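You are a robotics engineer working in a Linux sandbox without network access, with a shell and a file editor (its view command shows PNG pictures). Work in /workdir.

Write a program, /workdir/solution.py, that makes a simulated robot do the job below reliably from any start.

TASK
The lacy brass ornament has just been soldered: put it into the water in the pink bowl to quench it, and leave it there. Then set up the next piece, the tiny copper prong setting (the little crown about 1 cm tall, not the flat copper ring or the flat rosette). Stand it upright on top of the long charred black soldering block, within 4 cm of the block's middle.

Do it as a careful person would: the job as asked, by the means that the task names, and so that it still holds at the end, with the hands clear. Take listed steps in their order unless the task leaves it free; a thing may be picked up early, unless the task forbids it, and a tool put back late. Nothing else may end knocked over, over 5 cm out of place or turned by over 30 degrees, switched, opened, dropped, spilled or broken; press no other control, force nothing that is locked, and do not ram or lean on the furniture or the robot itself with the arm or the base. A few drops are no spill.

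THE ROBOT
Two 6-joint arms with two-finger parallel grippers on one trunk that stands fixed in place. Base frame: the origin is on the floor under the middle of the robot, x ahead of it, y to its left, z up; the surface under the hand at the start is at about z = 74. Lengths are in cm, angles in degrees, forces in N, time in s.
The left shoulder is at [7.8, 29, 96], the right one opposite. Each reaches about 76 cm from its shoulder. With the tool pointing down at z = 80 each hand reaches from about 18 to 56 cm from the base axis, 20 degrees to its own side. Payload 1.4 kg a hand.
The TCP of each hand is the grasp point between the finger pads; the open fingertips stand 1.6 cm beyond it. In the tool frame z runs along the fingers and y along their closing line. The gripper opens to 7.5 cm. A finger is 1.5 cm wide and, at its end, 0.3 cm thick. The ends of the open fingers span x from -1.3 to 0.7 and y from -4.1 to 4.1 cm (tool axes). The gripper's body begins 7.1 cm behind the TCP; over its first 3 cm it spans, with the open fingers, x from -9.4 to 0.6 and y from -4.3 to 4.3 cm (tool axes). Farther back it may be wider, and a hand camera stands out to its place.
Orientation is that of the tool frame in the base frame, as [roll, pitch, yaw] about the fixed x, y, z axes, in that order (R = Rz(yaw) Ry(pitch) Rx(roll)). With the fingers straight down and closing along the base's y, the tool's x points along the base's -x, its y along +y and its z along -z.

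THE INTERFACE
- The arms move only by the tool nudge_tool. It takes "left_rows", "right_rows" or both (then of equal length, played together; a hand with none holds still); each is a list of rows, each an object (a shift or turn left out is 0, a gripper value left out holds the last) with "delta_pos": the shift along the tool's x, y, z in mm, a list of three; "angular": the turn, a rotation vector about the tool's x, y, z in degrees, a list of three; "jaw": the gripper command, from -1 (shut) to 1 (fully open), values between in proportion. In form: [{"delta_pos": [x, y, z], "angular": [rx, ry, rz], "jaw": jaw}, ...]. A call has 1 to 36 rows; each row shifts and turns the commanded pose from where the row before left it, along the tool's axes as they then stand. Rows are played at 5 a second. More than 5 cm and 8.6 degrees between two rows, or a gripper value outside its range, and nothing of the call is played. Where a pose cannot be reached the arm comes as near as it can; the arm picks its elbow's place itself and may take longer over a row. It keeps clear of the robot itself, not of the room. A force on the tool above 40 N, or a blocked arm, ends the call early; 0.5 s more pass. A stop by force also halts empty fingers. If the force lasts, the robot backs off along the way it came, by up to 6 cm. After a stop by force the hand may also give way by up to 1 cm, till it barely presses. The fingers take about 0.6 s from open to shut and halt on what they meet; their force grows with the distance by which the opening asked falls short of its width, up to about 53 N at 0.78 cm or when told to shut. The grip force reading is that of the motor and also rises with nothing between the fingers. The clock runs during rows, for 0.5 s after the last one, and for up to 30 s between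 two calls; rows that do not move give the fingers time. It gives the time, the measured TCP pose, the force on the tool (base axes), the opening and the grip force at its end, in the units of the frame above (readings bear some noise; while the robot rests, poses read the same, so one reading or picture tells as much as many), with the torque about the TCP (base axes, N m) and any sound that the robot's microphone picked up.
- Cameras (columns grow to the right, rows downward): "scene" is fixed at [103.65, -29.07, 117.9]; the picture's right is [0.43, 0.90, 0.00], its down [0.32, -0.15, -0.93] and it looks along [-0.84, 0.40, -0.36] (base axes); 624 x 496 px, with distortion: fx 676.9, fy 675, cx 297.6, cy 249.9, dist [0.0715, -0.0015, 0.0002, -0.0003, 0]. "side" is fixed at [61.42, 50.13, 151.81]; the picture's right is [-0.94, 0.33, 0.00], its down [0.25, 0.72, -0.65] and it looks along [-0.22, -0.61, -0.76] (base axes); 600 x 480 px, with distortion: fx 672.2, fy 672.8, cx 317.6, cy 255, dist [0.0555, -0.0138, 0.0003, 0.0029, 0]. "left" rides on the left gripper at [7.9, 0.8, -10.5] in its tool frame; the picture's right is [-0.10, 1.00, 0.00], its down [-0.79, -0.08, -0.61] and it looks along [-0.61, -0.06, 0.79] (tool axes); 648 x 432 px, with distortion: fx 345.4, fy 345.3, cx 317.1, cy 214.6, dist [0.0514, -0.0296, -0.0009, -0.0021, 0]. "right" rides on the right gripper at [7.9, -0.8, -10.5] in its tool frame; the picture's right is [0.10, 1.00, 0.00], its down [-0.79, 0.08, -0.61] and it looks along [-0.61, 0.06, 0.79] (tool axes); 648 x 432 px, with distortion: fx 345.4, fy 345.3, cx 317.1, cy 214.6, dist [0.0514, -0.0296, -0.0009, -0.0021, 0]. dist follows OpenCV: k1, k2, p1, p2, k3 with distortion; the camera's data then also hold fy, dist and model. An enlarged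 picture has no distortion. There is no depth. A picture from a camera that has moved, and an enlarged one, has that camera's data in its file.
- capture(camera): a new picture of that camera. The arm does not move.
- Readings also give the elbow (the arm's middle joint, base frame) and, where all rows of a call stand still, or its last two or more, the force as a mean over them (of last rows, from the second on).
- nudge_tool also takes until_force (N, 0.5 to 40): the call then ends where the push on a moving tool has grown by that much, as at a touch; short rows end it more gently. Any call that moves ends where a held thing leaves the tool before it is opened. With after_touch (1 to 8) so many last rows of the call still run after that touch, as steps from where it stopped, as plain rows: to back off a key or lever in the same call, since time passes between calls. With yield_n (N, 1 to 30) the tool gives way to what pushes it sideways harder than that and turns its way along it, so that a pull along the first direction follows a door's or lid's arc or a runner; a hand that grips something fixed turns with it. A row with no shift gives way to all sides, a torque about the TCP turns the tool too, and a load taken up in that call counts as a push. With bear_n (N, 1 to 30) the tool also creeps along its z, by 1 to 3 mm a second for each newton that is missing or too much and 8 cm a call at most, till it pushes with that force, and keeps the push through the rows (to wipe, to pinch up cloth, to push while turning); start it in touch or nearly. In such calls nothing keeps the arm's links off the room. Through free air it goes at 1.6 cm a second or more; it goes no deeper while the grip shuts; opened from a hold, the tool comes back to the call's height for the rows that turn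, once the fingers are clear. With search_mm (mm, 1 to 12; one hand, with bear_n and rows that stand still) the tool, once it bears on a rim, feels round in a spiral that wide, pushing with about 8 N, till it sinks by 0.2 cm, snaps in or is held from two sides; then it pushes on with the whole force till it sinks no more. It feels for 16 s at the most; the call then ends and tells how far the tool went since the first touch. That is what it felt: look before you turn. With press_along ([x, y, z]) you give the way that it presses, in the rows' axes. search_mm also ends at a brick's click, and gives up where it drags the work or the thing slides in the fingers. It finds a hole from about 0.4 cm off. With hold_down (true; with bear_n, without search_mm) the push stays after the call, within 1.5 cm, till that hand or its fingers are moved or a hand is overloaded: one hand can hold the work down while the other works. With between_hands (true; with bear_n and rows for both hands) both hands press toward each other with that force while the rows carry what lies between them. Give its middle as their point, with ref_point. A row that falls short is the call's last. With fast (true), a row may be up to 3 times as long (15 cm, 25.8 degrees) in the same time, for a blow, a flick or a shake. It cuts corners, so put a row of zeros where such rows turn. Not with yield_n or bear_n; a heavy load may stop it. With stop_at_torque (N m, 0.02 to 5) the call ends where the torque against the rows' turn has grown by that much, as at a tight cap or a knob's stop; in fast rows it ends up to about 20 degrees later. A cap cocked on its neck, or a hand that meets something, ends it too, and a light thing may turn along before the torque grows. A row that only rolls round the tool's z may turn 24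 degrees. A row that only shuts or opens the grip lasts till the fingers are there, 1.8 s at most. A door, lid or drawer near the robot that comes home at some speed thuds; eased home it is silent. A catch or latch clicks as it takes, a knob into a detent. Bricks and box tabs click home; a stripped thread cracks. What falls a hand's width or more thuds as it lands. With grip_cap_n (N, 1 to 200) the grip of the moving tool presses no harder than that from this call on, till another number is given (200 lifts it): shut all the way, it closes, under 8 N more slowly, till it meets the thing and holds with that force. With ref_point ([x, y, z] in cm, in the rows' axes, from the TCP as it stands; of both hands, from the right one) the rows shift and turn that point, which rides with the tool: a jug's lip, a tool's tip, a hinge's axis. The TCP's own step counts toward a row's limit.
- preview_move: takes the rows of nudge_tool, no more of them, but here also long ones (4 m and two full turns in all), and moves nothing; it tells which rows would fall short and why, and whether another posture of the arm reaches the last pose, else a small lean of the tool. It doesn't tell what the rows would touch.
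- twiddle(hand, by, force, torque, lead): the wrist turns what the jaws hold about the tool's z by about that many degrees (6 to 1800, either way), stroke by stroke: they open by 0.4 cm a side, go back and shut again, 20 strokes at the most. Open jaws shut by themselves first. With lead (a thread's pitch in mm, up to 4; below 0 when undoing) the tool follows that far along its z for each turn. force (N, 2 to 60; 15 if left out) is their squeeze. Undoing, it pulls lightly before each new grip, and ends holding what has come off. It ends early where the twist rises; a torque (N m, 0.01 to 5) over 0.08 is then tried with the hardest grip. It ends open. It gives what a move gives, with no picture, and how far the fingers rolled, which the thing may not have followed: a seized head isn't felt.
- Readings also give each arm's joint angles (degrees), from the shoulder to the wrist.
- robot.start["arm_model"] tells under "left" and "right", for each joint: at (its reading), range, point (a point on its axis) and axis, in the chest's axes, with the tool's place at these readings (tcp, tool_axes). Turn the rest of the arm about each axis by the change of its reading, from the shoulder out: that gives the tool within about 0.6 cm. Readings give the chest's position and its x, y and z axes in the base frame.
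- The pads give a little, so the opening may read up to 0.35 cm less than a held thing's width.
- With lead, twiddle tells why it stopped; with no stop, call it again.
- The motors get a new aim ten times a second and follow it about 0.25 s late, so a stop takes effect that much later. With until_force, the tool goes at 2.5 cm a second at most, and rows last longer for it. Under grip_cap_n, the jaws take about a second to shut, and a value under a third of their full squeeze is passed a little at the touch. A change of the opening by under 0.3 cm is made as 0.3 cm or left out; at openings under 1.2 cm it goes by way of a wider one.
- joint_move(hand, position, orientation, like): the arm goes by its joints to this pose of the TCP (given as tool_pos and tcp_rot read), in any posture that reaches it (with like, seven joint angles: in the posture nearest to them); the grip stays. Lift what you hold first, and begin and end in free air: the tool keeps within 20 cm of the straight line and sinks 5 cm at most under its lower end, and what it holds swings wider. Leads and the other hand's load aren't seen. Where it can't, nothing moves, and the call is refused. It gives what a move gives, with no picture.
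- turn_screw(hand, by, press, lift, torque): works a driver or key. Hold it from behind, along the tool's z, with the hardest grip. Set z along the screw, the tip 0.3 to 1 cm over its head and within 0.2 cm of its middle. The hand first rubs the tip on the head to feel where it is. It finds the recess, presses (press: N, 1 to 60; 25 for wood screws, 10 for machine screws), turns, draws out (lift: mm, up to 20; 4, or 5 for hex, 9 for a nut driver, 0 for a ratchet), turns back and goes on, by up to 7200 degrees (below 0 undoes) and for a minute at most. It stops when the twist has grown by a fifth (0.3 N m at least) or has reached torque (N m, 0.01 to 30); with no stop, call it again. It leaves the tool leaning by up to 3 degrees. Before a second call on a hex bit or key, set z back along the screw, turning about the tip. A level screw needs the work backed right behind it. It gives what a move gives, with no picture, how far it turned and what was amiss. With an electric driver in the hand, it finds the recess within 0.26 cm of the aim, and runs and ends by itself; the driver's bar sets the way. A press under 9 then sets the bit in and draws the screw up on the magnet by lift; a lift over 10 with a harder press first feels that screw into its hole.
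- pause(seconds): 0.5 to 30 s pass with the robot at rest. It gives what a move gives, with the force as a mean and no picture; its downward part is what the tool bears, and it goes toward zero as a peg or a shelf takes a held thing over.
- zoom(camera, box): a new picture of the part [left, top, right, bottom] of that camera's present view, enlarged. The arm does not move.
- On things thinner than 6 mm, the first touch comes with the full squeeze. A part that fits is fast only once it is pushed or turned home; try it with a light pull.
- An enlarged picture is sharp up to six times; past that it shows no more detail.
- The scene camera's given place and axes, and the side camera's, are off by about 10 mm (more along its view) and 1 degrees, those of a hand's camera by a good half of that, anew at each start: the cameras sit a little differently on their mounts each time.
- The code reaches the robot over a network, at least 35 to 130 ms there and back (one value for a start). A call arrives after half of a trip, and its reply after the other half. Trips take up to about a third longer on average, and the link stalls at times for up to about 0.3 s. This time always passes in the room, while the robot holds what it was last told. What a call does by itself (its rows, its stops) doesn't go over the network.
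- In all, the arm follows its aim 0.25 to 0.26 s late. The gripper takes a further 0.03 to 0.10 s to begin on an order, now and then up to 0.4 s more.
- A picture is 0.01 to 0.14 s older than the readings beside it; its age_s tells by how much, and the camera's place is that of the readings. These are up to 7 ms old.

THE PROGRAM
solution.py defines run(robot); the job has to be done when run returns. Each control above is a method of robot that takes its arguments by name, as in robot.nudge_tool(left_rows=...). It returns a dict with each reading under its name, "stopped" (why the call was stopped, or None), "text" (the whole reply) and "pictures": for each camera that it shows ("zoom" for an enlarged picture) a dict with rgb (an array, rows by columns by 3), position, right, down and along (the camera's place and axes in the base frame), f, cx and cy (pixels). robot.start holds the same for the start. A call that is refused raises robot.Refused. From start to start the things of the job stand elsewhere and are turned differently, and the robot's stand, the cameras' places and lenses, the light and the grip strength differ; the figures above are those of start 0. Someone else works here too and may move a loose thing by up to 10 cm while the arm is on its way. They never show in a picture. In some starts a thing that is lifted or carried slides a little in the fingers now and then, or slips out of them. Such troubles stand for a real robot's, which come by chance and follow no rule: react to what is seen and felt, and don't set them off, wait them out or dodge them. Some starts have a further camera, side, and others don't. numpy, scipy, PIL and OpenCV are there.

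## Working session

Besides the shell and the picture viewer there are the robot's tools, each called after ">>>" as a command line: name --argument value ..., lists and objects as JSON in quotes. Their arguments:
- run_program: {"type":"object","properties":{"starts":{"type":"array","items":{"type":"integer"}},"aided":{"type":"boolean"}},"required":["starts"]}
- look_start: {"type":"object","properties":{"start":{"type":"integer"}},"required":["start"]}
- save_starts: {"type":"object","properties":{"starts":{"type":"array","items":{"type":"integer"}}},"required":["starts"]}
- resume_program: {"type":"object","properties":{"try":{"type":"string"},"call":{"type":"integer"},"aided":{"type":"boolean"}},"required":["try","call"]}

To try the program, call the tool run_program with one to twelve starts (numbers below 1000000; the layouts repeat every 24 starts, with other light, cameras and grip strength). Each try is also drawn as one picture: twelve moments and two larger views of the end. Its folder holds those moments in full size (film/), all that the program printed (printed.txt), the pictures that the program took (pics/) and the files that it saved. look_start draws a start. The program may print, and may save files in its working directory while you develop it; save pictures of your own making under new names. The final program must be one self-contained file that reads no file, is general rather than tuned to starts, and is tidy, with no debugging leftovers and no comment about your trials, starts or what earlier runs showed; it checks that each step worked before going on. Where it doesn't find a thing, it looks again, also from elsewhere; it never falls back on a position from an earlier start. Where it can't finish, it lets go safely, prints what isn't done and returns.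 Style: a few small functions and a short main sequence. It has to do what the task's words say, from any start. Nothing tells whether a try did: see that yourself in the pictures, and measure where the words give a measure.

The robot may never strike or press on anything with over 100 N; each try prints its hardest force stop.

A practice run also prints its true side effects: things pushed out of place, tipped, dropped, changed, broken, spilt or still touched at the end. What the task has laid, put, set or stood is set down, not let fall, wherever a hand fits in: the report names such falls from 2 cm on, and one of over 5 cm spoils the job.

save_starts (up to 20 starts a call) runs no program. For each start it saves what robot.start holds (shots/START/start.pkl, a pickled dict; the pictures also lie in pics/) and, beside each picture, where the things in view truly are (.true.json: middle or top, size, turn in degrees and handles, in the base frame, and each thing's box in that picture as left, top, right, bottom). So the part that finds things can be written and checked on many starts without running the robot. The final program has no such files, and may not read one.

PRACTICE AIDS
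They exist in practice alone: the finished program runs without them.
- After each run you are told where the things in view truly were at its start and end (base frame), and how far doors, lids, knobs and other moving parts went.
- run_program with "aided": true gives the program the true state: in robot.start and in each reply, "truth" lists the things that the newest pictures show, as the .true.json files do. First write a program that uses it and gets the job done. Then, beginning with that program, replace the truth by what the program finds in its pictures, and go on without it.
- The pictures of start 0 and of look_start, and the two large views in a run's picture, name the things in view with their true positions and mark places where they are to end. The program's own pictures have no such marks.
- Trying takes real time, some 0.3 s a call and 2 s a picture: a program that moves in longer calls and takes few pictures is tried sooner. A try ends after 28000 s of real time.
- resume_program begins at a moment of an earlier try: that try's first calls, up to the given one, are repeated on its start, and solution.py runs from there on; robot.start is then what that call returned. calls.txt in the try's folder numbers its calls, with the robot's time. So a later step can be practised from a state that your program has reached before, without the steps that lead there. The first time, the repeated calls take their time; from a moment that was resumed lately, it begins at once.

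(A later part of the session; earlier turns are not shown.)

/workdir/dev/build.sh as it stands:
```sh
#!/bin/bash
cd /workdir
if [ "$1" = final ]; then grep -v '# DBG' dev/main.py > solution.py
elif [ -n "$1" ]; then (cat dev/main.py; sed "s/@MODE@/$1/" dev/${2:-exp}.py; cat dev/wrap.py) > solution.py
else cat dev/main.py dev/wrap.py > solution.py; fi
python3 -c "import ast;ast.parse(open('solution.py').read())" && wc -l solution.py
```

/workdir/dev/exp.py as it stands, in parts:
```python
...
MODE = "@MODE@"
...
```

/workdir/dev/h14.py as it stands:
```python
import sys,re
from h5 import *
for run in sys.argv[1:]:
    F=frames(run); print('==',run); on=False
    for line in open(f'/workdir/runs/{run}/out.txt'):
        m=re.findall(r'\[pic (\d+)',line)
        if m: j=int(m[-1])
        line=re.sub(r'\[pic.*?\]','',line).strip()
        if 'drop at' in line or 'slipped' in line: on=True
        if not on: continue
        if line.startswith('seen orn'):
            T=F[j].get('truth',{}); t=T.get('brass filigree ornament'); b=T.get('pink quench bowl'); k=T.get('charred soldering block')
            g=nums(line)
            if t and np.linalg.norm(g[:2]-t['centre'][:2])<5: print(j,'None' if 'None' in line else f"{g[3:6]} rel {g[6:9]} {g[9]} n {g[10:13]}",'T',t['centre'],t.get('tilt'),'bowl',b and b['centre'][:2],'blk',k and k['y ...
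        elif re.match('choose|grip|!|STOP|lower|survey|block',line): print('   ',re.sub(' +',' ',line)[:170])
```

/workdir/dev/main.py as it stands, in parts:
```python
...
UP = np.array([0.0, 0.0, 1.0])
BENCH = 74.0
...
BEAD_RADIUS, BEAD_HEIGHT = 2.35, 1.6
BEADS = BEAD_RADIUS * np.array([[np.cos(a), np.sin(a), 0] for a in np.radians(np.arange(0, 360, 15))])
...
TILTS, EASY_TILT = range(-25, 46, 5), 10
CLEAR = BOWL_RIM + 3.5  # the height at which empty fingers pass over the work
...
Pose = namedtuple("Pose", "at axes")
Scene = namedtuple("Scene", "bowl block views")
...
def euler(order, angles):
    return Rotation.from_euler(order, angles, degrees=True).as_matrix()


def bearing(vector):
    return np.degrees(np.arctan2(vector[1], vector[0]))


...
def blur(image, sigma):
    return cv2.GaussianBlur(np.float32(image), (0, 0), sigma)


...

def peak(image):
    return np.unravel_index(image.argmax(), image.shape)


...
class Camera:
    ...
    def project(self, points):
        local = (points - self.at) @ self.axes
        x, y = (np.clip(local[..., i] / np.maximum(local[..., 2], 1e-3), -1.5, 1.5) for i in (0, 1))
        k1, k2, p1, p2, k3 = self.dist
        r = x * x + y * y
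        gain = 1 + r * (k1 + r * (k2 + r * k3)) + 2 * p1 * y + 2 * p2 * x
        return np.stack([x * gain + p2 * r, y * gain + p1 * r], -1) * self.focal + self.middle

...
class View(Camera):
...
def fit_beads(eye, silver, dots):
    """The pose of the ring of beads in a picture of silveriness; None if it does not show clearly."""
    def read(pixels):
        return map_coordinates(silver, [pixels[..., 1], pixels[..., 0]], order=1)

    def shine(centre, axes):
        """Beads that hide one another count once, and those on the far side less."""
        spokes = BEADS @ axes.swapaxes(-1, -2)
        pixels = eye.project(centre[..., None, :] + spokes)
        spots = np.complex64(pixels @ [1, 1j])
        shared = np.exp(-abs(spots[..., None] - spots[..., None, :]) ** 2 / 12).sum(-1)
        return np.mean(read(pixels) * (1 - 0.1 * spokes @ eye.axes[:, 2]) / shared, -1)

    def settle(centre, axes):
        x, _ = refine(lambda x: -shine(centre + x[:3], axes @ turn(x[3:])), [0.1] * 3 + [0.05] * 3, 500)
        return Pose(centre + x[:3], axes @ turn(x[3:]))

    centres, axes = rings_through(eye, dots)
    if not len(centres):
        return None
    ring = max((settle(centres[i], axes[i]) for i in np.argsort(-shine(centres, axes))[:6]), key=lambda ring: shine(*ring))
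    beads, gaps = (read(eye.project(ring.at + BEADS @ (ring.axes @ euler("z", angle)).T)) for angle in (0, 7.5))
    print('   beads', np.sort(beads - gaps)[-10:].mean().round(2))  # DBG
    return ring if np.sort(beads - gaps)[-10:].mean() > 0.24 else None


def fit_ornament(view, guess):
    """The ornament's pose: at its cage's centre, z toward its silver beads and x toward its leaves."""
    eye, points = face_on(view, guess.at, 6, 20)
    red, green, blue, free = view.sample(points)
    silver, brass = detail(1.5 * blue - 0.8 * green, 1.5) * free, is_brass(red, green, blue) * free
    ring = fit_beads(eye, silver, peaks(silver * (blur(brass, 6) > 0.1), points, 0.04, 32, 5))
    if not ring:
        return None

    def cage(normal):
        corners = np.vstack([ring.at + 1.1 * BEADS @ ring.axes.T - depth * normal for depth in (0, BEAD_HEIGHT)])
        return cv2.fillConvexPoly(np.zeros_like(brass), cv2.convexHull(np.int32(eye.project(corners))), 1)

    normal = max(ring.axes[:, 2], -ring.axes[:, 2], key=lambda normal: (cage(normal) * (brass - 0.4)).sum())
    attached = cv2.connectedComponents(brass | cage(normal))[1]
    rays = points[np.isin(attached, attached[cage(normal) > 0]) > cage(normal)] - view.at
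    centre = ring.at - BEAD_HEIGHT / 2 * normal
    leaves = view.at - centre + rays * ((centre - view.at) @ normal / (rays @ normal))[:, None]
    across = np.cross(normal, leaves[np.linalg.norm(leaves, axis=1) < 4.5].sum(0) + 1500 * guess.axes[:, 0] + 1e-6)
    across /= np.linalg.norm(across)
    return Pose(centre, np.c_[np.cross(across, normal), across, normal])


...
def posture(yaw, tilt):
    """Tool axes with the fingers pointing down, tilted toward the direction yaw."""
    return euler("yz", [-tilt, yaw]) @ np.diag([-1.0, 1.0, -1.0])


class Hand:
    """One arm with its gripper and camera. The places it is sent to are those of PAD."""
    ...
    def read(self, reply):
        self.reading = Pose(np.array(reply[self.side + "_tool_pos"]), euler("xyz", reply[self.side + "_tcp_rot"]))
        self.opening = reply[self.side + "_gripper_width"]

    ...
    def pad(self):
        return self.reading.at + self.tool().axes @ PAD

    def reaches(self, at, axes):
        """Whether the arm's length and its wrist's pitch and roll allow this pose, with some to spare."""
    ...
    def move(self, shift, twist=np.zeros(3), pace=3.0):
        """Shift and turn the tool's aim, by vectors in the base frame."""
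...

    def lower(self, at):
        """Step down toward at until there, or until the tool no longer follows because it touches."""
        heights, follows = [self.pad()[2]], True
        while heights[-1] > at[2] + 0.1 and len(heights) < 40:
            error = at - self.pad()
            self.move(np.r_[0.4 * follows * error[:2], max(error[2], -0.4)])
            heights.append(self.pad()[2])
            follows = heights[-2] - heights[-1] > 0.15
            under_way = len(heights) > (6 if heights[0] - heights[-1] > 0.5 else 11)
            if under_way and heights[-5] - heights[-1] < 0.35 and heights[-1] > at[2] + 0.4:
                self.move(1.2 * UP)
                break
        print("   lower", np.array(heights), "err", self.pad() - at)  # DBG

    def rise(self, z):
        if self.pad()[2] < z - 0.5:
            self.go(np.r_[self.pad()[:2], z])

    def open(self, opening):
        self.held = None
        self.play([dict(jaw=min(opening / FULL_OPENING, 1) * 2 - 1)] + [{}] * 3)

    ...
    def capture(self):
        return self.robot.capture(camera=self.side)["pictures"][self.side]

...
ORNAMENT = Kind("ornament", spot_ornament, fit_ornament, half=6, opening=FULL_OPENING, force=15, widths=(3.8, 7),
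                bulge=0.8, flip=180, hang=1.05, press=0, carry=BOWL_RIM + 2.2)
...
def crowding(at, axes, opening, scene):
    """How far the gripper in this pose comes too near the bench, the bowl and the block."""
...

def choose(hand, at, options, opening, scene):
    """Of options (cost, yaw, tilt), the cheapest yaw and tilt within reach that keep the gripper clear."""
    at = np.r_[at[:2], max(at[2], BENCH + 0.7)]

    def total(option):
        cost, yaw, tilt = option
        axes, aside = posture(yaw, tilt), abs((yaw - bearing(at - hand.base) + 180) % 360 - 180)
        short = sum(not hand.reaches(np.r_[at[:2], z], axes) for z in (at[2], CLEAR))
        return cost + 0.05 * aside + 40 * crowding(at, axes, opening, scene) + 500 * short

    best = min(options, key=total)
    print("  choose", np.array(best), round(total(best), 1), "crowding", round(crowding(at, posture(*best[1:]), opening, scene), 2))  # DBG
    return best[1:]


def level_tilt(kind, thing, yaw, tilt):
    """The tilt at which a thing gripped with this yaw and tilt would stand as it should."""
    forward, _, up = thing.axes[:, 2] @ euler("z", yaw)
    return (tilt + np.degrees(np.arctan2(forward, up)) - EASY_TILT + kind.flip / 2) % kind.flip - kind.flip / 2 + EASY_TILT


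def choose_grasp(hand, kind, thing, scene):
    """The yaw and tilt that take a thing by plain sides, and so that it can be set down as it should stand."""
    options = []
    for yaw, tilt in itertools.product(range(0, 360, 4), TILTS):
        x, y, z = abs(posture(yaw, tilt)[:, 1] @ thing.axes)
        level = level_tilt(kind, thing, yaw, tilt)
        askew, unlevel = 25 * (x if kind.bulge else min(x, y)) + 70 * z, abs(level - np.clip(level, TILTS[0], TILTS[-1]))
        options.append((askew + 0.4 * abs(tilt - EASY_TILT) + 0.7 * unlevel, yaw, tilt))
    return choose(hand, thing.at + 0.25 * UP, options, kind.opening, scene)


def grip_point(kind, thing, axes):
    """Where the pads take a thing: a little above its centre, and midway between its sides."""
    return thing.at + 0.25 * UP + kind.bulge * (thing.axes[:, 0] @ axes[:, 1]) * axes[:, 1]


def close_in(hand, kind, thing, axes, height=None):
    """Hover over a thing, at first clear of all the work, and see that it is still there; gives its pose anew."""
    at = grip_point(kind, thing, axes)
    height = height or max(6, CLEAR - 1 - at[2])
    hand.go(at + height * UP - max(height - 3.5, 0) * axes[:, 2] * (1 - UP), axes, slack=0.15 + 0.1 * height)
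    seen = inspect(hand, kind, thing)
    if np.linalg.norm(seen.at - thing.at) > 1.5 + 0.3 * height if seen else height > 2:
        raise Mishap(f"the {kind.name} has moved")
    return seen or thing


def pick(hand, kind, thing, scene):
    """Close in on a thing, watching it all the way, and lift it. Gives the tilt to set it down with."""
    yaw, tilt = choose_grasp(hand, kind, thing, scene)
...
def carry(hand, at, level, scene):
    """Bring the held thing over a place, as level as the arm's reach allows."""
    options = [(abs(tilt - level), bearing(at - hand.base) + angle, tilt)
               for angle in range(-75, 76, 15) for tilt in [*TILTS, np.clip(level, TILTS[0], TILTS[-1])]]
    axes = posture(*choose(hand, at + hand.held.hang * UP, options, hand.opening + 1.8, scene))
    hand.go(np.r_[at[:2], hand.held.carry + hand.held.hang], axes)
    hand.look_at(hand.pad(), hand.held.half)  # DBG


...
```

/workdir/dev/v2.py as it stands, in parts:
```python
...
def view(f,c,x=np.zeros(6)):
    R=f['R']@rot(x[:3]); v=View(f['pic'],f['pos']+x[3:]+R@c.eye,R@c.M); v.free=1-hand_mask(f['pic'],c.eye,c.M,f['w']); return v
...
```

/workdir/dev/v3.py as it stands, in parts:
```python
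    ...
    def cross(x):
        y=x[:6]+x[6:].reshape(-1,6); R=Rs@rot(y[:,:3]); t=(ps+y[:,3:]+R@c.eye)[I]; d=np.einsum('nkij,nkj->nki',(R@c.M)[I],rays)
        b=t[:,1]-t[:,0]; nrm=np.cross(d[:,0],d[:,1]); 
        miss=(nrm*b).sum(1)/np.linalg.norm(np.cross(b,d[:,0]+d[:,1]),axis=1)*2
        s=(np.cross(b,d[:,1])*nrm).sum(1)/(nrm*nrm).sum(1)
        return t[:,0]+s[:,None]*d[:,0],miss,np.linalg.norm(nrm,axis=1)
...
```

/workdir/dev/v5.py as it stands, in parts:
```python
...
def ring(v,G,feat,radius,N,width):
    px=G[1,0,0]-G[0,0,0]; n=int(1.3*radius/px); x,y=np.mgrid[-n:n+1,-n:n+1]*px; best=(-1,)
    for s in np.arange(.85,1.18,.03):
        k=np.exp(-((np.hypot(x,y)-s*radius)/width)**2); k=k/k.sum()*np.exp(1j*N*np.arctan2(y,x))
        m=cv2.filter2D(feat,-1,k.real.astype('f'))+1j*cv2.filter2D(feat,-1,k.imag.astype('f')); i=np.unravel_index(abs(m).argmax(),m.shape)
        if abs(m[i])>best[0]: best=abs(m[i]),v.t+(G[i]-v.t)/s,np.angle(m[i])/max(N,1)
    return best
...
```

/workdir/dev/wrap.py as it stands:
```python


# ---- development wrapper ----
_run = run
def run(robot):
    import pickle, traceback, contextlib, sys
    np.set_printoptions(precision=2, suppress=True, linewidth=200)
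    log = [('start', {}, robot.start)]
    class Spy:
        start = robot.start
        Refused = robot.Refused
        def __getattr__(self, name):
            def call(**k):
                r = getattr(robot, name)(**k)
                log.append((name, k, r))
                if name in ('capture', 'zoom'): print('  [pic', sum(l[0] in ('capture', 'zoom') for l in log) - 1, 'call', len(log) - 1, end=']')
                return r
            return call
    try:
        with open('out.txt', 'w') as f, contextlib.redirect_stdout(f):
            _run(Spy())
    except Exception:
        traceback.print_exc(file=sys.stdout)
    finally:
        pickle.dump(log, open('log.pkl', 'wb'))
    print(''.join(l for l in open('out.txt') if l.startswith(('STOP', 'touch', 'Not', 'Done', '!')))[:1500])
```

```bash
cd /workdir/dev; python3 - <<'E'
s=open('main.py').read()
def rep(a,b,n=1):
    global s
    assert s.count(a)>=1,a
    s=s.replace(a,b)
rep('''    def read(pixels):
        return map_coordinates(silver, [pixels[..., 1], pixels[..., 0]], order=1)

''','')
rep("np.mean(read(pixels) *","np.mean(look_up(silver, pixels) *")
rep("(read(eye.project(ring.at + BEADS @ (ring.axes @ euler(\"z\", angle)).T)) for angle in (0, 7.5))","(look_up(silver, eye.project(ring.at + BEADS @ (ring.axes @ euler(\"z\", a)).T)) for a in (0, 7.5))")
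rep('''def peak(image):''','''def look_up(image, pixels):
    return map_coordinates(image, [pixels[..., 1], pixels[..., 0]], order=1)


def peak(image):''')
a=s.index("    def cage(normal):"); b=s.index("    leaves = view.at - centre")
s=s[:a]+'''    def hoops(normal, size, depths):
        return eye.project(np.vstack([ring.at + size * BEADS @ ring.axes.T - depth * normal for depth in depths]))

    def brassy(normal):
        return look_up(blur(brass, 1), hoops(normal, 0.92, (0.35, 1.5))).mean() + 0.08 * normal @ guess.axes[:, 2]

    normal = max(ring.axes[:, 2], -ring.axes[:, 2], key=brassy)
    cage = cv2.fillConvexPoly(0 * brass, cv2.convexHull(np.int32(hoops(normal, 1.1, (0, BEAD_HEIGHT)))), 1)
    patches = cv2.connectedComponents(brass | cage)[1]
    centre, rays = ring.at - BEAD_HEIGHT / 2 * normal, points[np.isin(patches, patches[cage > 0]) > cage] - view.at
'''+s[b:]
a=s.index("    def lower(self, at):"); b=s.index("    def rise(")
s=s[:a]+'''    def lower(self, at):
        """Step down toward at until there, or until the tool no longer follows because it touches."""
        heights, lag, follows = [self.pad()[2]], 0, True
        while heights[-1] > at[2] + 0.1 and len(heights) < 40:
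            error = at - self.pad()
            step = min(-error[2], 0.4)
            self.move(np.r_[0.4 * follows * error[:2], -step])
            sunk = heights[-1] - self.pad()[2]
            heights.append(self.pad()[2])
            lag, follows = lag + step - sunk, sunk > 0.15
            under_way = len(heights) > 6 and heights[0] - heights[-1] > 0.5
            if lag > 3.2 or under_way and heights[-5] - heights[-1] < 0.35 and heights[-1] > at[2] + 0.4:
                self.move(1.2 * UP)
                break
        print("   lower", np.array(heights), "err", self.pad() - at, "lag", round(lag, 2))  # DBG

'''+s[b:]
a=s.index("def choose(hand"); b=s.index("def level_tilt")
s=s[:a]+'''def choose(hand, options, opening, scene):
    """Of options (cost, place, yaw, tilt), the cheapest yaw and tilt within reach that keep the gripper clear."""
    def total(option):
        cost, (x, y, z), yaw, tilt = option
        at, axes = np.array([x, y, max(z, BENCH + 0.7)]), posture(yaw, tilt)
        aside = abs((yaw - bearing(at - hand.base) + 180) % 360 - 180)
        short = sum(not hand.reaches(place, axes) for place in (at, np.array([x, y, CLEAR])))
        return cost + 0.05 * aside + 40 * crowding(at, axes, opening, scene) + 500 * short

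    best = min(options, key=total)
    print("  choose", round(best[0], 1), np.array(best[2:]), round(total(best), 1), "crowding", round(crowding(best[1], posture(*best[2:]), opening, scene), 2))  # DBG
    return best[2:]


'''+s[b:]
a=s.index("def choose_grasp"); b=s.index("def close_in")
s=s[:a]+'''def grip_point(kind, thing, axes):
    """Where the pads take a thing: midway between its sides and above its centre, more so if it is on edge."""
    leaves, _, normal = thing.axes.T
    return thing.at + 0.25 * UP + kind.bulge * (leaves @ axes[:, 1] * axes[:, 1] + UP - normal[2] * normal)


def choose_grasp(hand, kind, thing, scene):
    """The yaw and tilt that take a thing by plain sides, and so that it can be set down as it should stand."""
    options = []
    for yaw, tilt in itertools.product(range(0, 360, 4), TILTS):
        axes, level = posture(yaw, tilt), level_tilt(kind, thing, yaw, tilt)
        x, y, z = abs(axes[:, 1] @ thing.axes)
        askew, unlevel = 25 * (x if kind.bulge else min(x, y)) + 70 * z, abs(level - np.clip(level, TILTS[0], TILTS[-1]))
        options.append((askew + 0.4 * abs(tilt - EASY_TILT) + 0.7 * unlevel, grip_point(kind, thing, axes), yaw, tilt))
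    return choose(hand, options, kind.opening, scene)


'''+s[b:]
rep('''    options = [(abs(tilt - level), bearing(at - hand.base) + angle, tilt)''','''    options = [(abs(tilt - level), at + hand.held.hang * UP, bearing(at - hand.base) + angle, tilt)''')
rep("choose(hand, at + hand.held.hang * UP, options,","choose(hand, options,")
open('main.py','w').write(s)
E
cat > oplan.py <<'E'
import pickle
import main
from main import *
np.set_printoptions(precision=2,suppress=True,linewidth=200)
L=pickle.load(open('/workdir/runs/016_start27/log.pkl','rb'))
class R: start=L[0][2]
h=Hand(R,'right'); h.lean=np.radians([.5,2.4,-1.2])
def P(at,n,leaf):
    n=np.array(n)/np.linalg.norm(n); y=np.cross(n,leaf); y/=np.linalg.norm(y); return Pose(np.array(at),np.c_[np.cross(y,n),y,n])
for at,n,bowl,blk in (([45.08,-3.79,76.53],[.85,.14,.51],[53.63,-7.16,80.09],[38.52,6.97,77.38]),([45.3,-3.9,76.6],[.86,0,.51],[53.63,-7.16,80.09],[38.52,6.97,77.38]),([49.86,-2.78,76.92],[.98,-.16,.14],[57.98,-6.29,80.71],[43.2,8.35,77.4]),([45.4,-4.5,76.5],[-.99,.06,-.1],[53.63,-7.16,80.09],[38.52,6.97,77.38])):
    t=P(at,n,[0,-1,0]); sc=Scene(np.array(bowl),Pose(np.array(blk),euler('z',100.5)),None)
    y,ti=choose_grasp(h,ORNAMENT,t,sc)
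    for tilt in range(0,46,10): print('   ',tilt,[round(float(crowding(grip_point(ORNAMENT,t,posture(yw,tilt)),posture(yw,tilt),7.5,sc)),1) for yw in range(-40,41,10)])
E
python3 oplan.py; grep -h "lower" ../runs/01[45]*/out.txt | sed -E 's/ +/ /g' | cut -c1-150 | head -12
```

```text
  choose 75.0 [344  20] 82.8 crowding 0.13
    0 [1.4, 1.0, 1.0, 1.0, 1.4, 1.4, 1.8, 2.0, 2.2]
    10 [1.2, 0.9, 0.6, 0.6, 1.2, 1.4, 1.7, 2.0, 2.1]
    20 [1.1, 0.7, 0.3, 0.4, 1.1, 1.3, 1.5, 2.0, 2.0]
    30 [0.9, 0.3, 0.1, 0.1, 0.8, 1.1, 1.5, 1.9, 1.9]
    40 [0.4, 0.2, 0.2, 0.2, 0.4, 0.9, 1.4, 1.9, 1.9]
  choose 68.0 [344  20] 79.4 crowding 0.22
    0 [1.3, 1.2, 1.0, 1.0, 1.3, 1.7, 1.7, 2.1, 2.1]
    10 [1.2, 1.1, 0.5, 0.8, 1.2, 1.6, 1.6, 2.0, 2.0]
    20 [1.0, 0.9, 0.3, 0.5, 1.0, 1.5, 1.5, 1.9, 1.9]
    30 [0.9, 0.5, 0.0, 0.2, 0.9, 1.3, 1.5, 1.9, 1.9]
    40 [0.6, 0.1, 0.1, 0.1, 0.6, 1.1, 1.4, 1.8, 1.8]
  choose 61.9 [348  45] 64.0 crowding 0.0
    0 [1.0, 0.8, 0.8, 0.8, 1.2, 1.2, 1.6, 1.6, 1.6]
    10 [1.0, 0.7, 0.7, 0.7, 1.1, 1.2, 1.5, 1.5, 1.6]
    20 [0.9, 0.5, 0.5, 0.5, 1.0, 1.2, 1.4, 1.4, 1.7]
    30 [0.7, 0.4, 0.2, 0.4, 0.9, 1.2, 1.4, 1.4, 1.7]
    40 [0.5, 0.2, 0.0, 0.2, 0.8, 1.1, 1.3, 1.3, 1.8]
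  choose 62.5 [352  45] 65.1 crowding 0.01
    0 [1.6, 1.2, 1.2, 1.1, 1.2, 1.6, 1.7, 2.0, 2.0]
    10 [1.5, 1.1, 1.1, 1.0, 1.1, 1.5, 1.7, 1.9, 1.9]
    20 [1.4, 0.9, 0.9, 0.8, 0.9, 1.4, 1.7, 1.8, 1.8]
    30 [1.2, 0.8, 0.7, 0.5, 0.8, 1.3, 1.7, 1.8, 1.8]
    40 [1.0, 0.7, 0.2, 0.1, 0.7, 1.2, 1.7, 1.7, 1.7]
 lower [80.22 80.17 79.94 79.49 79.13 78.78] err [ 0.02 -0.04 0.09]
 lower [77.34 76.9 76.46 76.11 75.76 75.64 75.51 75.49 75.46] err [0.19 0.08 2.58]
 lower [76.08 75.67 75.06 74.68 74.46 74.43 74.46 74.4 ] err [0.08 0.02 1.75]
 lower [79.88 79.46 79.08 78.68 78.29 77.81 77.77 77.74 77.75 77.71] err [ 0.74 -0.56 4.8 ]
 lower [80.48 80.16 79.72 79.3 78.88 78.59] err [ 0.03 -0.07 -0.05]
 lower [77.18 76.78 76.5 75.94 75.84 75.61 75.47 75.29 75.26 75.25 75.23] err [0.43 0.21 2.3 ]
 lower [76.54 76.19 75.98 75.53 75.07 74.84 74.8 74.79 74.75] err [-0.04 0.01 1.71]
 lower [79.79 79.39 78.98 78.54 78.25 78.15 78.11 78.07 78.03] err [ 0.05 -0.01 5.15]
 lower [80.87 80.63 80.31 79.9 79.53 79.21] err [0.07 0.06 0.08]
 lower [77.29 77.26 77.1 76.92 76.63 76.51 76.43 76.38 76.36] err [0.69 0.26 3.5 ]
 lower [75.91 75.71 75.14 74.68 74.46 74.43 74.39 74.38] err [-0. -0.01 1.84]
 lower [79.92 79.44 79. 78.67 78.22 77.91 77.57 77.57 77.54 77.51 77.52] err [ 0.39 -0.24 4.6 ]
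```

```bash
cd /workdir; python3 - <<'E'
import pickle
L=pickle.load(open('runs/016_start27/log.pkl','rb')); print(L[0][2].keys()); print({s:L[0][2]['arm_model'][s]['point'][0] for s in ('left','right')}); print(L[1][2].keys())
for r in ('016_start27','016_start2','011_start13','010_start16'):
    L=pickle.load(open(f'runs/{r}/log.pkl','rb')); g=[i for i,(n,k,_) in enumerate(L) if 'grip_cap_n' in k][0]
    o=[i for i,(n,k,_) in enumerate(L) if i>g and n=='nudge_tool' and 'jaw' in k.get('right_rows',[{}])[0]][0]; print(r,g,o,{s:L[0][2]['arm_model'][s]['point'][0] for s in ('left','right')})
E
cat > dev/res.py <<'E'


# ---- practice: resume from the middle of a try ----
_init = Hand.__init__
def init(self, robot, side):
    if "arm_model" not in robot.start:
        robot.start = dict(robot.start, pictures={s: robot.capture(camera=s)["pictures"][s] for s in ("left", "right")},
                           arm_model={s: dict(point=[[5.8, y, 0]]) for s, y in (("left", 29), ("right", -29))})
    _init(self, robot, side)
Hand.__init__ = init
ROUNDS = 5
print("drop at")
if "@MODE@" == "ornament":
    def set_up(hand): return True
if "@MODE@" == "crown":
    def quench(hand): return True
E
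```

```text
dict_keys(['stopped', 'text', 'clock', 'left_tool_pos', 'left_tcp_rot', 'left_ft_force', 'left_wrist_torque', 'left_gripper_width', 'left_finger_force', 'left_joint angles', 'left_elbow', 'right_tool_pos', 'right_tcp_rot', 'right_ft_force', 'right_wrist_torque', 'right_gripper_width', 'right_finger_force', 'right_joint angles', 'right_elbow', 'chest position', 'chest axes', 'truth', 'pictures', 'arm_model'])
{'left': [6.0, 30.0, -4.09], 'right': [6.0, -30.0, -4.09]}
dict_keys(['stopped', 'text', 'clock', 'left_tool_pos', 'left_tcp_rot', 'left_ft_force', 'left_wrist_torque', 'left_gripper_width', 'left_finger_force', 'left_joint angles', 'left_elbow', 'right_tool_pos', 'right_tcp_rot', 'right_ft_force', 'right_wrist_torque', 'right_gripper_width', 'right_finger_force', 'right_joint angles', 'right_elbow', "left joints allow a turn about the tool's z of", 'chest position', 'chest axes', 'truth', 'pictures'])
016_start27 30 37 {'left': [6.0, 30.0, -4.09], 'right': [6.0, -30.0, -4.09]}
016_start2 31 38 {'left': [6.0, 30.0, -4.09], 'right': [6.0, -30.0, -4.09]}
011_start13 28 35 {'left': [6.0, 30.0, -4.09], 'right': [6.0, -30.0, -4.09]}
010_start16 29 36 {'left': [6.0, 30.0, -4.09], 'right': [6.0, -30.0, -4.09]}
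```

```bash
cd /workdir; sed -i 's/\[5.8, y, 0\]\]) for s, y in (("left", 29), ("right", -29))/[6.0, y, 0]]) for s, y in (("left", 30), ("right", -30))/' dev/res.py; sed -i '/^print("drop at")/d' dev/res.py; sed -i "s/print('==',run); on=False/print('==',run); on=int(run[:3])>16/" dev/h14.py; dev/build.sh ornament res; cat dev/v1.py | head -40
```

```text
877 solution.py
import sys; sys.path.insert(0,'/workdir/dev')
import numpy as np, cv2, pickle, itertools
from scipy.spatial.transform import Rotation
from scipy.optimize import least_squares
from mont import mont
np.set_printoptions(precision=2,suppress=True,linewidth=200)
TABLE=74.
def rot(v): return Rotation.from_rotvec(v).as_matrix()
class View:
    def __init__(s,pic,t,R):
        s.rgb=pic['rgb']; s.K=np.array([[pic['f'],0,pic['cx']],[0,pic.get('fy',pic['f']),pic['cy']],[0,0,1.]]); s.D=np.array(pic.get('dist',np.zeros(5)),float); s.t,s.R=t,R
    def project(s,X):
        Y=(np.asarray(X,float)-s.t)@s.R; z=np.maximum(Y[...,2],1e-3); x=np.clip(Y[...,0]/z,-1.5,1.5); y=np.clip(Y[...,1]/z,-1.5,1.5)
        k1,k2,p1,p2,k3=s.D; r=x*x+y*y; g=1+r*(k1+r*(k2+r*k3))
        return np.stack([s.K[0,0]*(x*g+2*p1*x*y+p2*(r+2*x*x))+s.K[0,2], s.K[1,1]*(y*g+2*p2*x*y+p1*(r+2*y*y))+s.K[1,2]],-1)
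    def rays(s,uv):
        n=cv2.undistortPoints(np.asarray(uv,float).reshape(-1,1,2),s.K,s.D)[:,0]
        return np.c_[n,np.ones(len(n))]
    def hit(s,uv,z):
        d=s.rays(uv)@s.R.T; return s.t+d*((z-s.t[2])/d[:,2:])
    def top(s,img,G): 
        u=s.project(G).astype('f'); return cv2.remap(img,u[...,0],u[...,1],cv2.INTER_LINEAR)
def grid(c,half,scale,z):
    a=np.arange(-half,half,1/scale); X,Y=np.meshgrid(a+c[0],a+c[1],indexing='ij'); return np.dstack([X,Y,np.full_like(X,z)])
def frames(run):
    L=pickle.load(open(f'/workdir/runs/{run}/log.pkl','rb')); out=[]; last=L[0][2]
    for i,(n,k,r) in enumerate(L):
        if 'left_tool_pos' in r: last=r
        if n in('capture','zoom'):
            h=k['camera']; p=list(r['pictures'].values())[0]
            out.append(dict(i=i,hand=h,pic=p,zoom=n=='zoom',pos=np.array(last[h+'_tool_pos']),R=Rotation.from_euler('xyz',last[h+'_tcp_rot'],degrees=True).as_matrix(),w=last[h+'_gripper_width'],truth={t['name']:t for t in r.get('truth',[])}))
    return out
def mount(f):
    p=f['pic']; return f['R'].T@(p['position']-f['pos']), Rotation.from_matrix(f['R'].T@np.c_[p['right'],p['down'],p['along']]).as_matrix()
PROFILE=np.array([[1.6,-.3,.25],[1.0,-.85,.34],[0,-1.7,.53],[-1,-2.35,.73],[-4,-4.4,1.95],[-5.5,-10,2.7],[-6.5,-10,2.7]])
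def finger(side,w,n=7):
    return np.array([[x,side*(w/2+y),z] for z,back,thick in PROFILE[:n] for x in (.7,back) for y in (0,thick)])
def edges(img,blur,soft):
    img=cv2.GaussianBlur(img.astype('f'),(0,0),blur); g=np.dstack(np.gradient(img)); return g/(np.linalg.norm(g,axis=2,keepdims=True)+soft)
def find_tips(pics,eye,M,w,dbg=None):
```

>>> resume_program --try "016_start27" --call 38 --aided true

```text
start 27: the program ran to its end; ended at 45 s after 0 calls; force stops 0; side effects: crown piece was dropped, not set down; brass filigree ornament was let fall 6 cm into its place; picture: runs/017_start27/film.png
truly, at the start (base frame, cm): brass filigree ornament middle [40.4, -4.1, 78.2], turned -90.0 degrees; pink quench bowl middle [54.0, -8.0, 76.8], turned -90.0 degrees; copper prong setting middle [55.0, 9.9, 74.4], turned 176.0 degrees; charred soldering block middle [38.6, 6.8, 76.1], turned -90.0 degrees; round wooden block middle [35.3, -12.5, 78.1], turned -90.0 degrees; flux brush middle [28.7, -6.4, 76.8], turned -91.0 degrees; flux dish middle [28.9, -8.6, 75.5], turned -90.0 degrees; copper halo ring middle [28.5, -17.8, 74.1], turned -90.0 degrees; steel binding wire middle [34.0, -21.0, 74.0], turned -90.0 degrees; sooted clay tile middle [33.9, 7.4, 74.4], turned -90.0 degrees; chain nose pliers handle middle [28.4, -26.7, 74.5], turned to 0.0 degrees (shut 0.0, open 35.0); jump ring middle [36.5, -25.2, 74.0], turned -90.0 degrees; chain nose pliers middle [31.2, -26.6, 74.5], turned -90.0 degrees; broken black tile middle [43.7, 9.8, 74.4], turned -90.0 degrees; bent copper strip middle [34.6, -29.9, 74.0], turned -90.0 degrees; tiny copper rosette middle [48.5, -18.1, 74.1], turned -90.0 degrees
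truly, at the end (base frame, cm): brass filigree ornament middle [45.4, -5.4, 76.1], turned -70.0 degrees; pink quench bowl middle [54.0, -8.0, 76.8], turned -90.0 degrees; copper prong setting middle [55.0, 9.9, 74.4], turned 176.0 degrees; charred soldering block middle [38.6, 6.8, 76.1], turned -90.0 degrees; round wooden block middle [35.3, -12.5, 78.1], turned -90.0 degrees; tiny copper rosette middle [48.5, -18.1, 74.1], turned -90.0 degrees; flux brush middle [28.7, -6.4, 76.8], turned -91.0 degrees; broken black tile middle [43.7, 9.8, 74.4], turned -90.0 degrees; blue lined tool drawer middle [44.5, -11.2, 67.2], slid to 0.0 (shut 0.0, open 33.0); flux dish middle [28.9, -8.6, 75.5], turned -90.0 degrees; sooted clay tile middle [33.9, 7.4, 74.4], turned -90.0 degrees; steel binding wire middle [34.0, -21.0, 74.0], turned -90.0 degrees; fine copper wire middle [49.7, -23.0, 74.0], turned -90.0 degrees; fine copper wire middle [52.0, -23.1, 74.1], turned -90.0 degrees; thick copper wire middle [53.1, -23.7, 74.2], turned -90.0 degrees; copper halo ring middle [28.5, -17.8, 74.1], turned -90.0 degrees
truly, parts that move: chain nose pliers handle turns from 0 (shut) to 35 (open) degrees: 0 at the start, 0 to 0 on the way, 0 at the end; blue lined tool drawer slides from 0 (shut) to 330 (open) mm: 0 at the start, 0 to 0 on the way, 0 at the end
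Traceback (most recent call last):
  File "solution.py", line 872, in run
    _run(Spy())
    ~~~~^^^^^^^
  File "solution.py", line 824, in run
    left, right = Hand(robot, "left"), Hand(robot, "right")
                  ~~~~^^^^^^^^^^^^^^^
  File "solution.py", line 845, in init
    _init(self, robot, side)
    ~~~~~^^^^^^^^^^^^^^^^^^^
  File "solution.py", line 483, in __init__
    self.lens = robot.start["pictures"][side]
                ~~~~~~~~~~~~~~~~~~~~~~~^^^^^^
KeyError: 'left'
```

>>> resume_program --try "016_start2" --call 39 --aided true

```text
start 2: the program ran to its end; ended at 46 s after 0 calls; force stops 0; side effects: crown piece was dropped, not set down; brass filigree ornament was let fall 6 cm into its place; picture: runs/018_start2/film.png
truly, at the start (base frame, cm): brass filigree ornament middle [45.4, -4.1, 78.2], turned -90.0 degrees; pink quench bowl middle [59.0, -8.0, 76.8], turned -90.0 degrees; copper prong setting middle [57.3, 8.9, 74.4], turned -136.0 degrees; charred soldering block middle [43.6, 6.8, 76.1], turned -90.0 degrees; flux brush middle [33.7, -6.4, 76.8], turned -91.0 degrees; round wooden block middle [40.3, -12.5, 78.1], turned -90.0 degrees; flux dish middle [33.9, -8.6, 75.5], turned -90.0 degrees; copper halo ring middle [33.5, -17.8, 74.1], turned -90.0 degrees; sooted clay tile middle [38.9, 7.4, 74.4], turned -90.0 degrees; steel binding wire middle [39.0, -21.0, 74.0], turned -90.0 degrees; chain nose pliers handle middle [33.4, -26.7, 74.5], turned to 0.0 degrees (shut 0.0, open 35.0); chain nose pliers middle [36.2, -26.6, 74.5], turned -90.0 degrees; jump ring middle [41.5, -25.2, 74.0], turned -90.0 degrees; broken black tile middle [48.7, 9.8, 74.4], turned -90.0 degrees; bent copper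 strip middle [39.6, -29.9, 74.0], turned -90.0 degrees; tiny copper rosette middle [53.5, -18.1, 74.1], turned -90.0 degrees
truly, at the end (base frame, cm): brass filigree ornament middle [50.3, -5.2, 76.2], turned -99.0 degrees; pink quench bowl middle [59.0, -8.0, 76.8], turned -90.0 degrees; copper prong setting middle [57.3, 8.9, 74.4], turned -136.0 degrees; charred soldering block middle [43.6, 6.8, 76.1], turned -90.0 degrees; round wooden block middle [40.3, -12.5, 78.1], turned -90.0 degrees; tiny copper rosette middle [53.5, -18.1, 74.1], turned -90.0 degrees; flux brush middle [33.7, -6.4, 76.8], turned -91.0 degrees; blue lined tool drawer middle [49.5, -11.2, 67.2], slid to 0.0 (shut 0.0, open 33.0); broken black tile middle [48.7, 9.8, 74.4], turned -90.0 degrees; flux dish middle [33.9, -8.6, 75.5], turned -90.0 degrees; sooted clay tile middle [38.9, 7.4, 74.4], turned -90.0 degrees; steel binding wire middle [39.0, -21.0, 74.0], turned -90.0 degrees; fine copper wire middle [57.0, -23.1, 74.1], turned -90.0 degrees; thick copper wire middle [58.1, -23.7, 74.2], turned -90.0 degrees; copper halo ring middle [33.5, -17.8, 74.1], turned -90.0 degrees; fine copper wire middle [57.6, -24.2, 74.2], turned -90.0 degrees
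truly, parts that move: chain nose pliers handle turns from 0 (shut) to 35 (open) degrees: 0 at the start, 0 to 0 on the way, 0 at the end; blue lined tool drawer slides from 0 (shut) to 330 (open) mm: 0 at the start, 0 to 0 on the way, 0 at the end
Traceback (most recent call last):
  File "solution.py", line 872, in run
    _run(Spy())
    ~~~~^^^^^^^
  File "solution.py", line 824, in run
    left, right = Hand(robot, "left"), Hand(robot, "right")
                  ~~~~^^^^^^^^^^^^^^^
  File "solution.py", line 845, in init
    _init(self, robot, side)
    ~~~~~^^^^^^^^^^^^^^^^^^^
  File "solution.py", line 483, in __init__
    self.lens = robot.start["pictures"][side]
                ~~~~~~~~~~~~~~~~~~~~~~~^^^^^^
KeyError: 'left'
```

>>> resume_program --try "011_start13" --call 36 --aided true

```text
start 13: the program ran to its end; ended at 42 s after 0 calls; force stops 0; side effects: crown piece was dropped, not set down; brass filigree ornament was let fall 7 cm into its place; picture: runs/019_start13/film.png
truly, at the start (base frame, cm): brass filigree ornament middle [35.4, -4.1, 78.2], turned -90.0 degrees; pink quench bowl middle [49.0, -8.0, 76.8], turned -90.0 degrees; copper prong setting middle [51.0, 10.5, 74.4], turned 176.0 degrees; charred soldering block middle [33.6, 6.8, 76.1], turned -90.0 degrees; round wooden block middle [30.3, -12.5, 78.1], turned -90.0 degrees; sooted clay tile middle [28.9, 7.4, 74.4], turned -90.0 degrees; broken black tile middle [38.7, 9.8, 74.4], turned -90.0 degrees; flux brush middle [23.7, -6.4, 76.8], turned -91.0 degrees; flux dish middle [23.9, -8.6, 75.5], turned -90.0 degrees; steel binding wire middle [29.0, -21.0, 74.0], turned -90.0 degrees; copper halo ring middle [23.5, -17.8, 74.1], turned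 -90.0 degrees; jump ring middle [31.5, -25.2, 74.0], turned -90.0 degrees; chain nose pliers handle middle [23.4, -26.7, 74.5], turned to 0.0 degrees (shut 0.0, open 35.0); chain nose pliers middle [26.2, -26.6, 74.5], turned -90.0 degrees; tiny copper rosette middle [43.5, -18.1, 74.1], turned -90.0 degrees; bent wire snippet middle [33.9, -27.7, 74.0], turned -90.0 degrees
truly, at the end (base frame, cm): brass filigree ornament middle [40.7, -8.4, 76.4], turned -92.0 degrees; pink quench bowl middle [49.0, -8.0, 76.8], turned -90.0 degrees; copper prong setting middle [51.0, 10.5, 74.4], turned 176.0 degrees; charred soldering block middle [33.6, 6.8, 76.1], turned -90.0 degrees; round wooden block middle [30.3, -12.5, 78.1], turned -90.0 degrees; tiny copper rosette middle [43.5, -18.1, 74.1], turned -90.0 degrees; broken black tile middle [38.7, 9.8, 74.4], turned -90.0 degrees; flux brush middle [23.7, -6.4, 76.8], turned -91.0 degrees; flux dish middle [23.9, -8.6, 75.5], turned -90.0 degrees; fine copper wire middle [44.7, -23.0, 74.0], turned -90.0 degrees; sooted clay tile middle [28.9, 7.4, 74.4], turned -90.0 degrees; fine copper wire middle [47.0, -23.1, 74.1], turned -90.0 degrees; thick copper wire middle [48.1, -23.7, 74.2], turned -90.0 degrees; black pin vice middle [58.0, -17.1, 75.2], turned -90.0 degrees; steel binding wire middle [29.0, -21.0, 74.0], turned -90.0 degrees; fine copper wire middle [47.6, -24.2, 74.2], turned -90.0 degrees
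truly, parts that move: chain nose pliers handle turns from 0 (shut) to 35 (open) degrees: 0 at the start, 0 to 0 on the way, 0 at the end
Traceback (most recent call last):
  File "solution.py", line 872, in run
    _run(Spy())
    ~~~~^^^^^^^
  File "solution.py", line 824, in run
    left, right = Hand(robot, "left"), Hand(robot, "right")
                  ~~~~^^^^^^^^^^^^^^^
  File "solution.py", line 845, in init
    _init(self, robot, side)
    ~~~~~^^^^^^^^^^^^^^^^^^^
  File "solution.py", line 483, in __init__
    self.lens = robot.start["pictures"][side]
                ~~~~~~~~~~~~~~~~~~~~~~~^^^^^^
KeyError: 'left'
```

>>> resume_program --try "014_start27" --call 37 --aided true

```text
start 27: the program ran to its end; ended at 44 s after 0 calls; force stops 0; side effects: crown piece was dropped, not set down; brass filigree ornament was let fall 7 cm into its place; picture: runs/020_start27/film.png
truly, at the start (base frame, cm): brass filigree ornament middle [40.4, -4.1, 78.2], turned -90.0 degrees; pink quench bowl middle [54.0, -8.0, 76.8], turned -90.0 degrees; copper prong setting middle [55.0, 9.9, 74.4], turned 176.0 degrees; charred soldering block middle [38.6, 6.8, 76.1], turned -90.0 degrees; round wooden block middle [35.3, -12.5, 78.1], turned -90.0 degrees; flux brush middle [28.7, -6.4, 76.8], turned -91.0 degrees; flux dish middle [28.9, -8.6, 75.5], turned -90.0 degrees; copper halo ring middle [28.5, -17.8, 74.1], turned -90.0 degrees; steel binding wire middle [34.0, -21.0, 74.0], turned -90.0 degrees; sooted clay tile middle [33.9, 7.4, 74.4], turned -90.0 degrees; chain nose pliers handle middle [28.4, -26.7, 74.5], turned to 0.0 degrees (shut 0.0, open 35.0); jump ring middle [36.5, -25.2, 74.0], turned -90.0 degrees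; chain nose pliers middle [31.2, -26.6, 74.5], turned -90.0 degrees; broken black tile middle [43.7, 9.8, 74.4], turned -90.0 degrees; bent copper strip middle [34.6, -29.9, 74.0], turned -90.0 degrees; tiny copper rosette middle [48.5, -18.1, 74.1], turned -90.0 degrees
truly, at the end (base frame, cm): brass filigree ornament middle [45.6, -5.4, 76.1], turned -79.0 degrees; pink quench bowl middle [54.0, -8.0, 76.8], turned -90.0 degrees; copper prong setting middle [55.0, 9.9, 74.4], turned 176.0 degrees; charred soldering block middle [38.6, 6.8, 76.1], turned -90.0 degrees; round wooden block middle [35.3, -12.5, 78.1], turned -90.0 degrees; flux brush middle [28.7, -6.4, 76.8], turned -91.0 degrees; copper halo ring middle [28.5, -17.8, 74.1], turned -90.0 degrees; flux dish middle [28.9, -8.6, 75.5], turned -90.0 degrees; steel binding wire middle [34.0, -21.0, 74.0], turned -90.0 degrees; chain nose pliers handle middle [28.4, -26.7, 74.5], turned to 0.0 degrees (shut 0.0, open 35.0); chain nose pliers middle [31.2, -26.6, 74.5], turned -90.0 degrees; jump ring middle [36.5, -25.2, 74.0], turned -90.0 degrees; bent copper strip middle [34.6, -29.9, 74.0], turned -90.0 degrees; brass square middle [36.6, -34.4, 74.0], turned -90.0 degrees; bright copper wire middle [39.1, -33.9, 74.1], turned -90.0 degrees; tiny copper rosette middle [48.5, -18.1, 74.1], turned -90.0 degrees
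truly, parts that move: chain nose pliers handle turns from 0 (shut) to 35 (open) degrees: 0 at the start, 0 to 0 on the way, 0 at the end; blue lined tool drawer slides from 0 (shut) to 330 (open) mm: 0 at the start, 0 to 0 on the way, 0 at the end
Traceback (most recent call last):
  File "solution.py", line 872, in run
    _run(Spy())
    ~~~~^^^^^^^
  File "solution.py", line 824, in run
    left, right = Hand(robot, "left"), Hand(robot, "right")
                  ~~~~^^^^^^^^^^^^^^^
  File "solution.py", line 845, in init
    _init(self, robot, side)
    ~~~~~^^^^^^^^^^^^^^^^^^^
  File "solution.py", line 483, in __init__
    self.lens = robot.start["pictures"][side]
                ~~~~~~~~~~~~~~~~~~~~~~~^^^^^^
KeyError: 'left'
```

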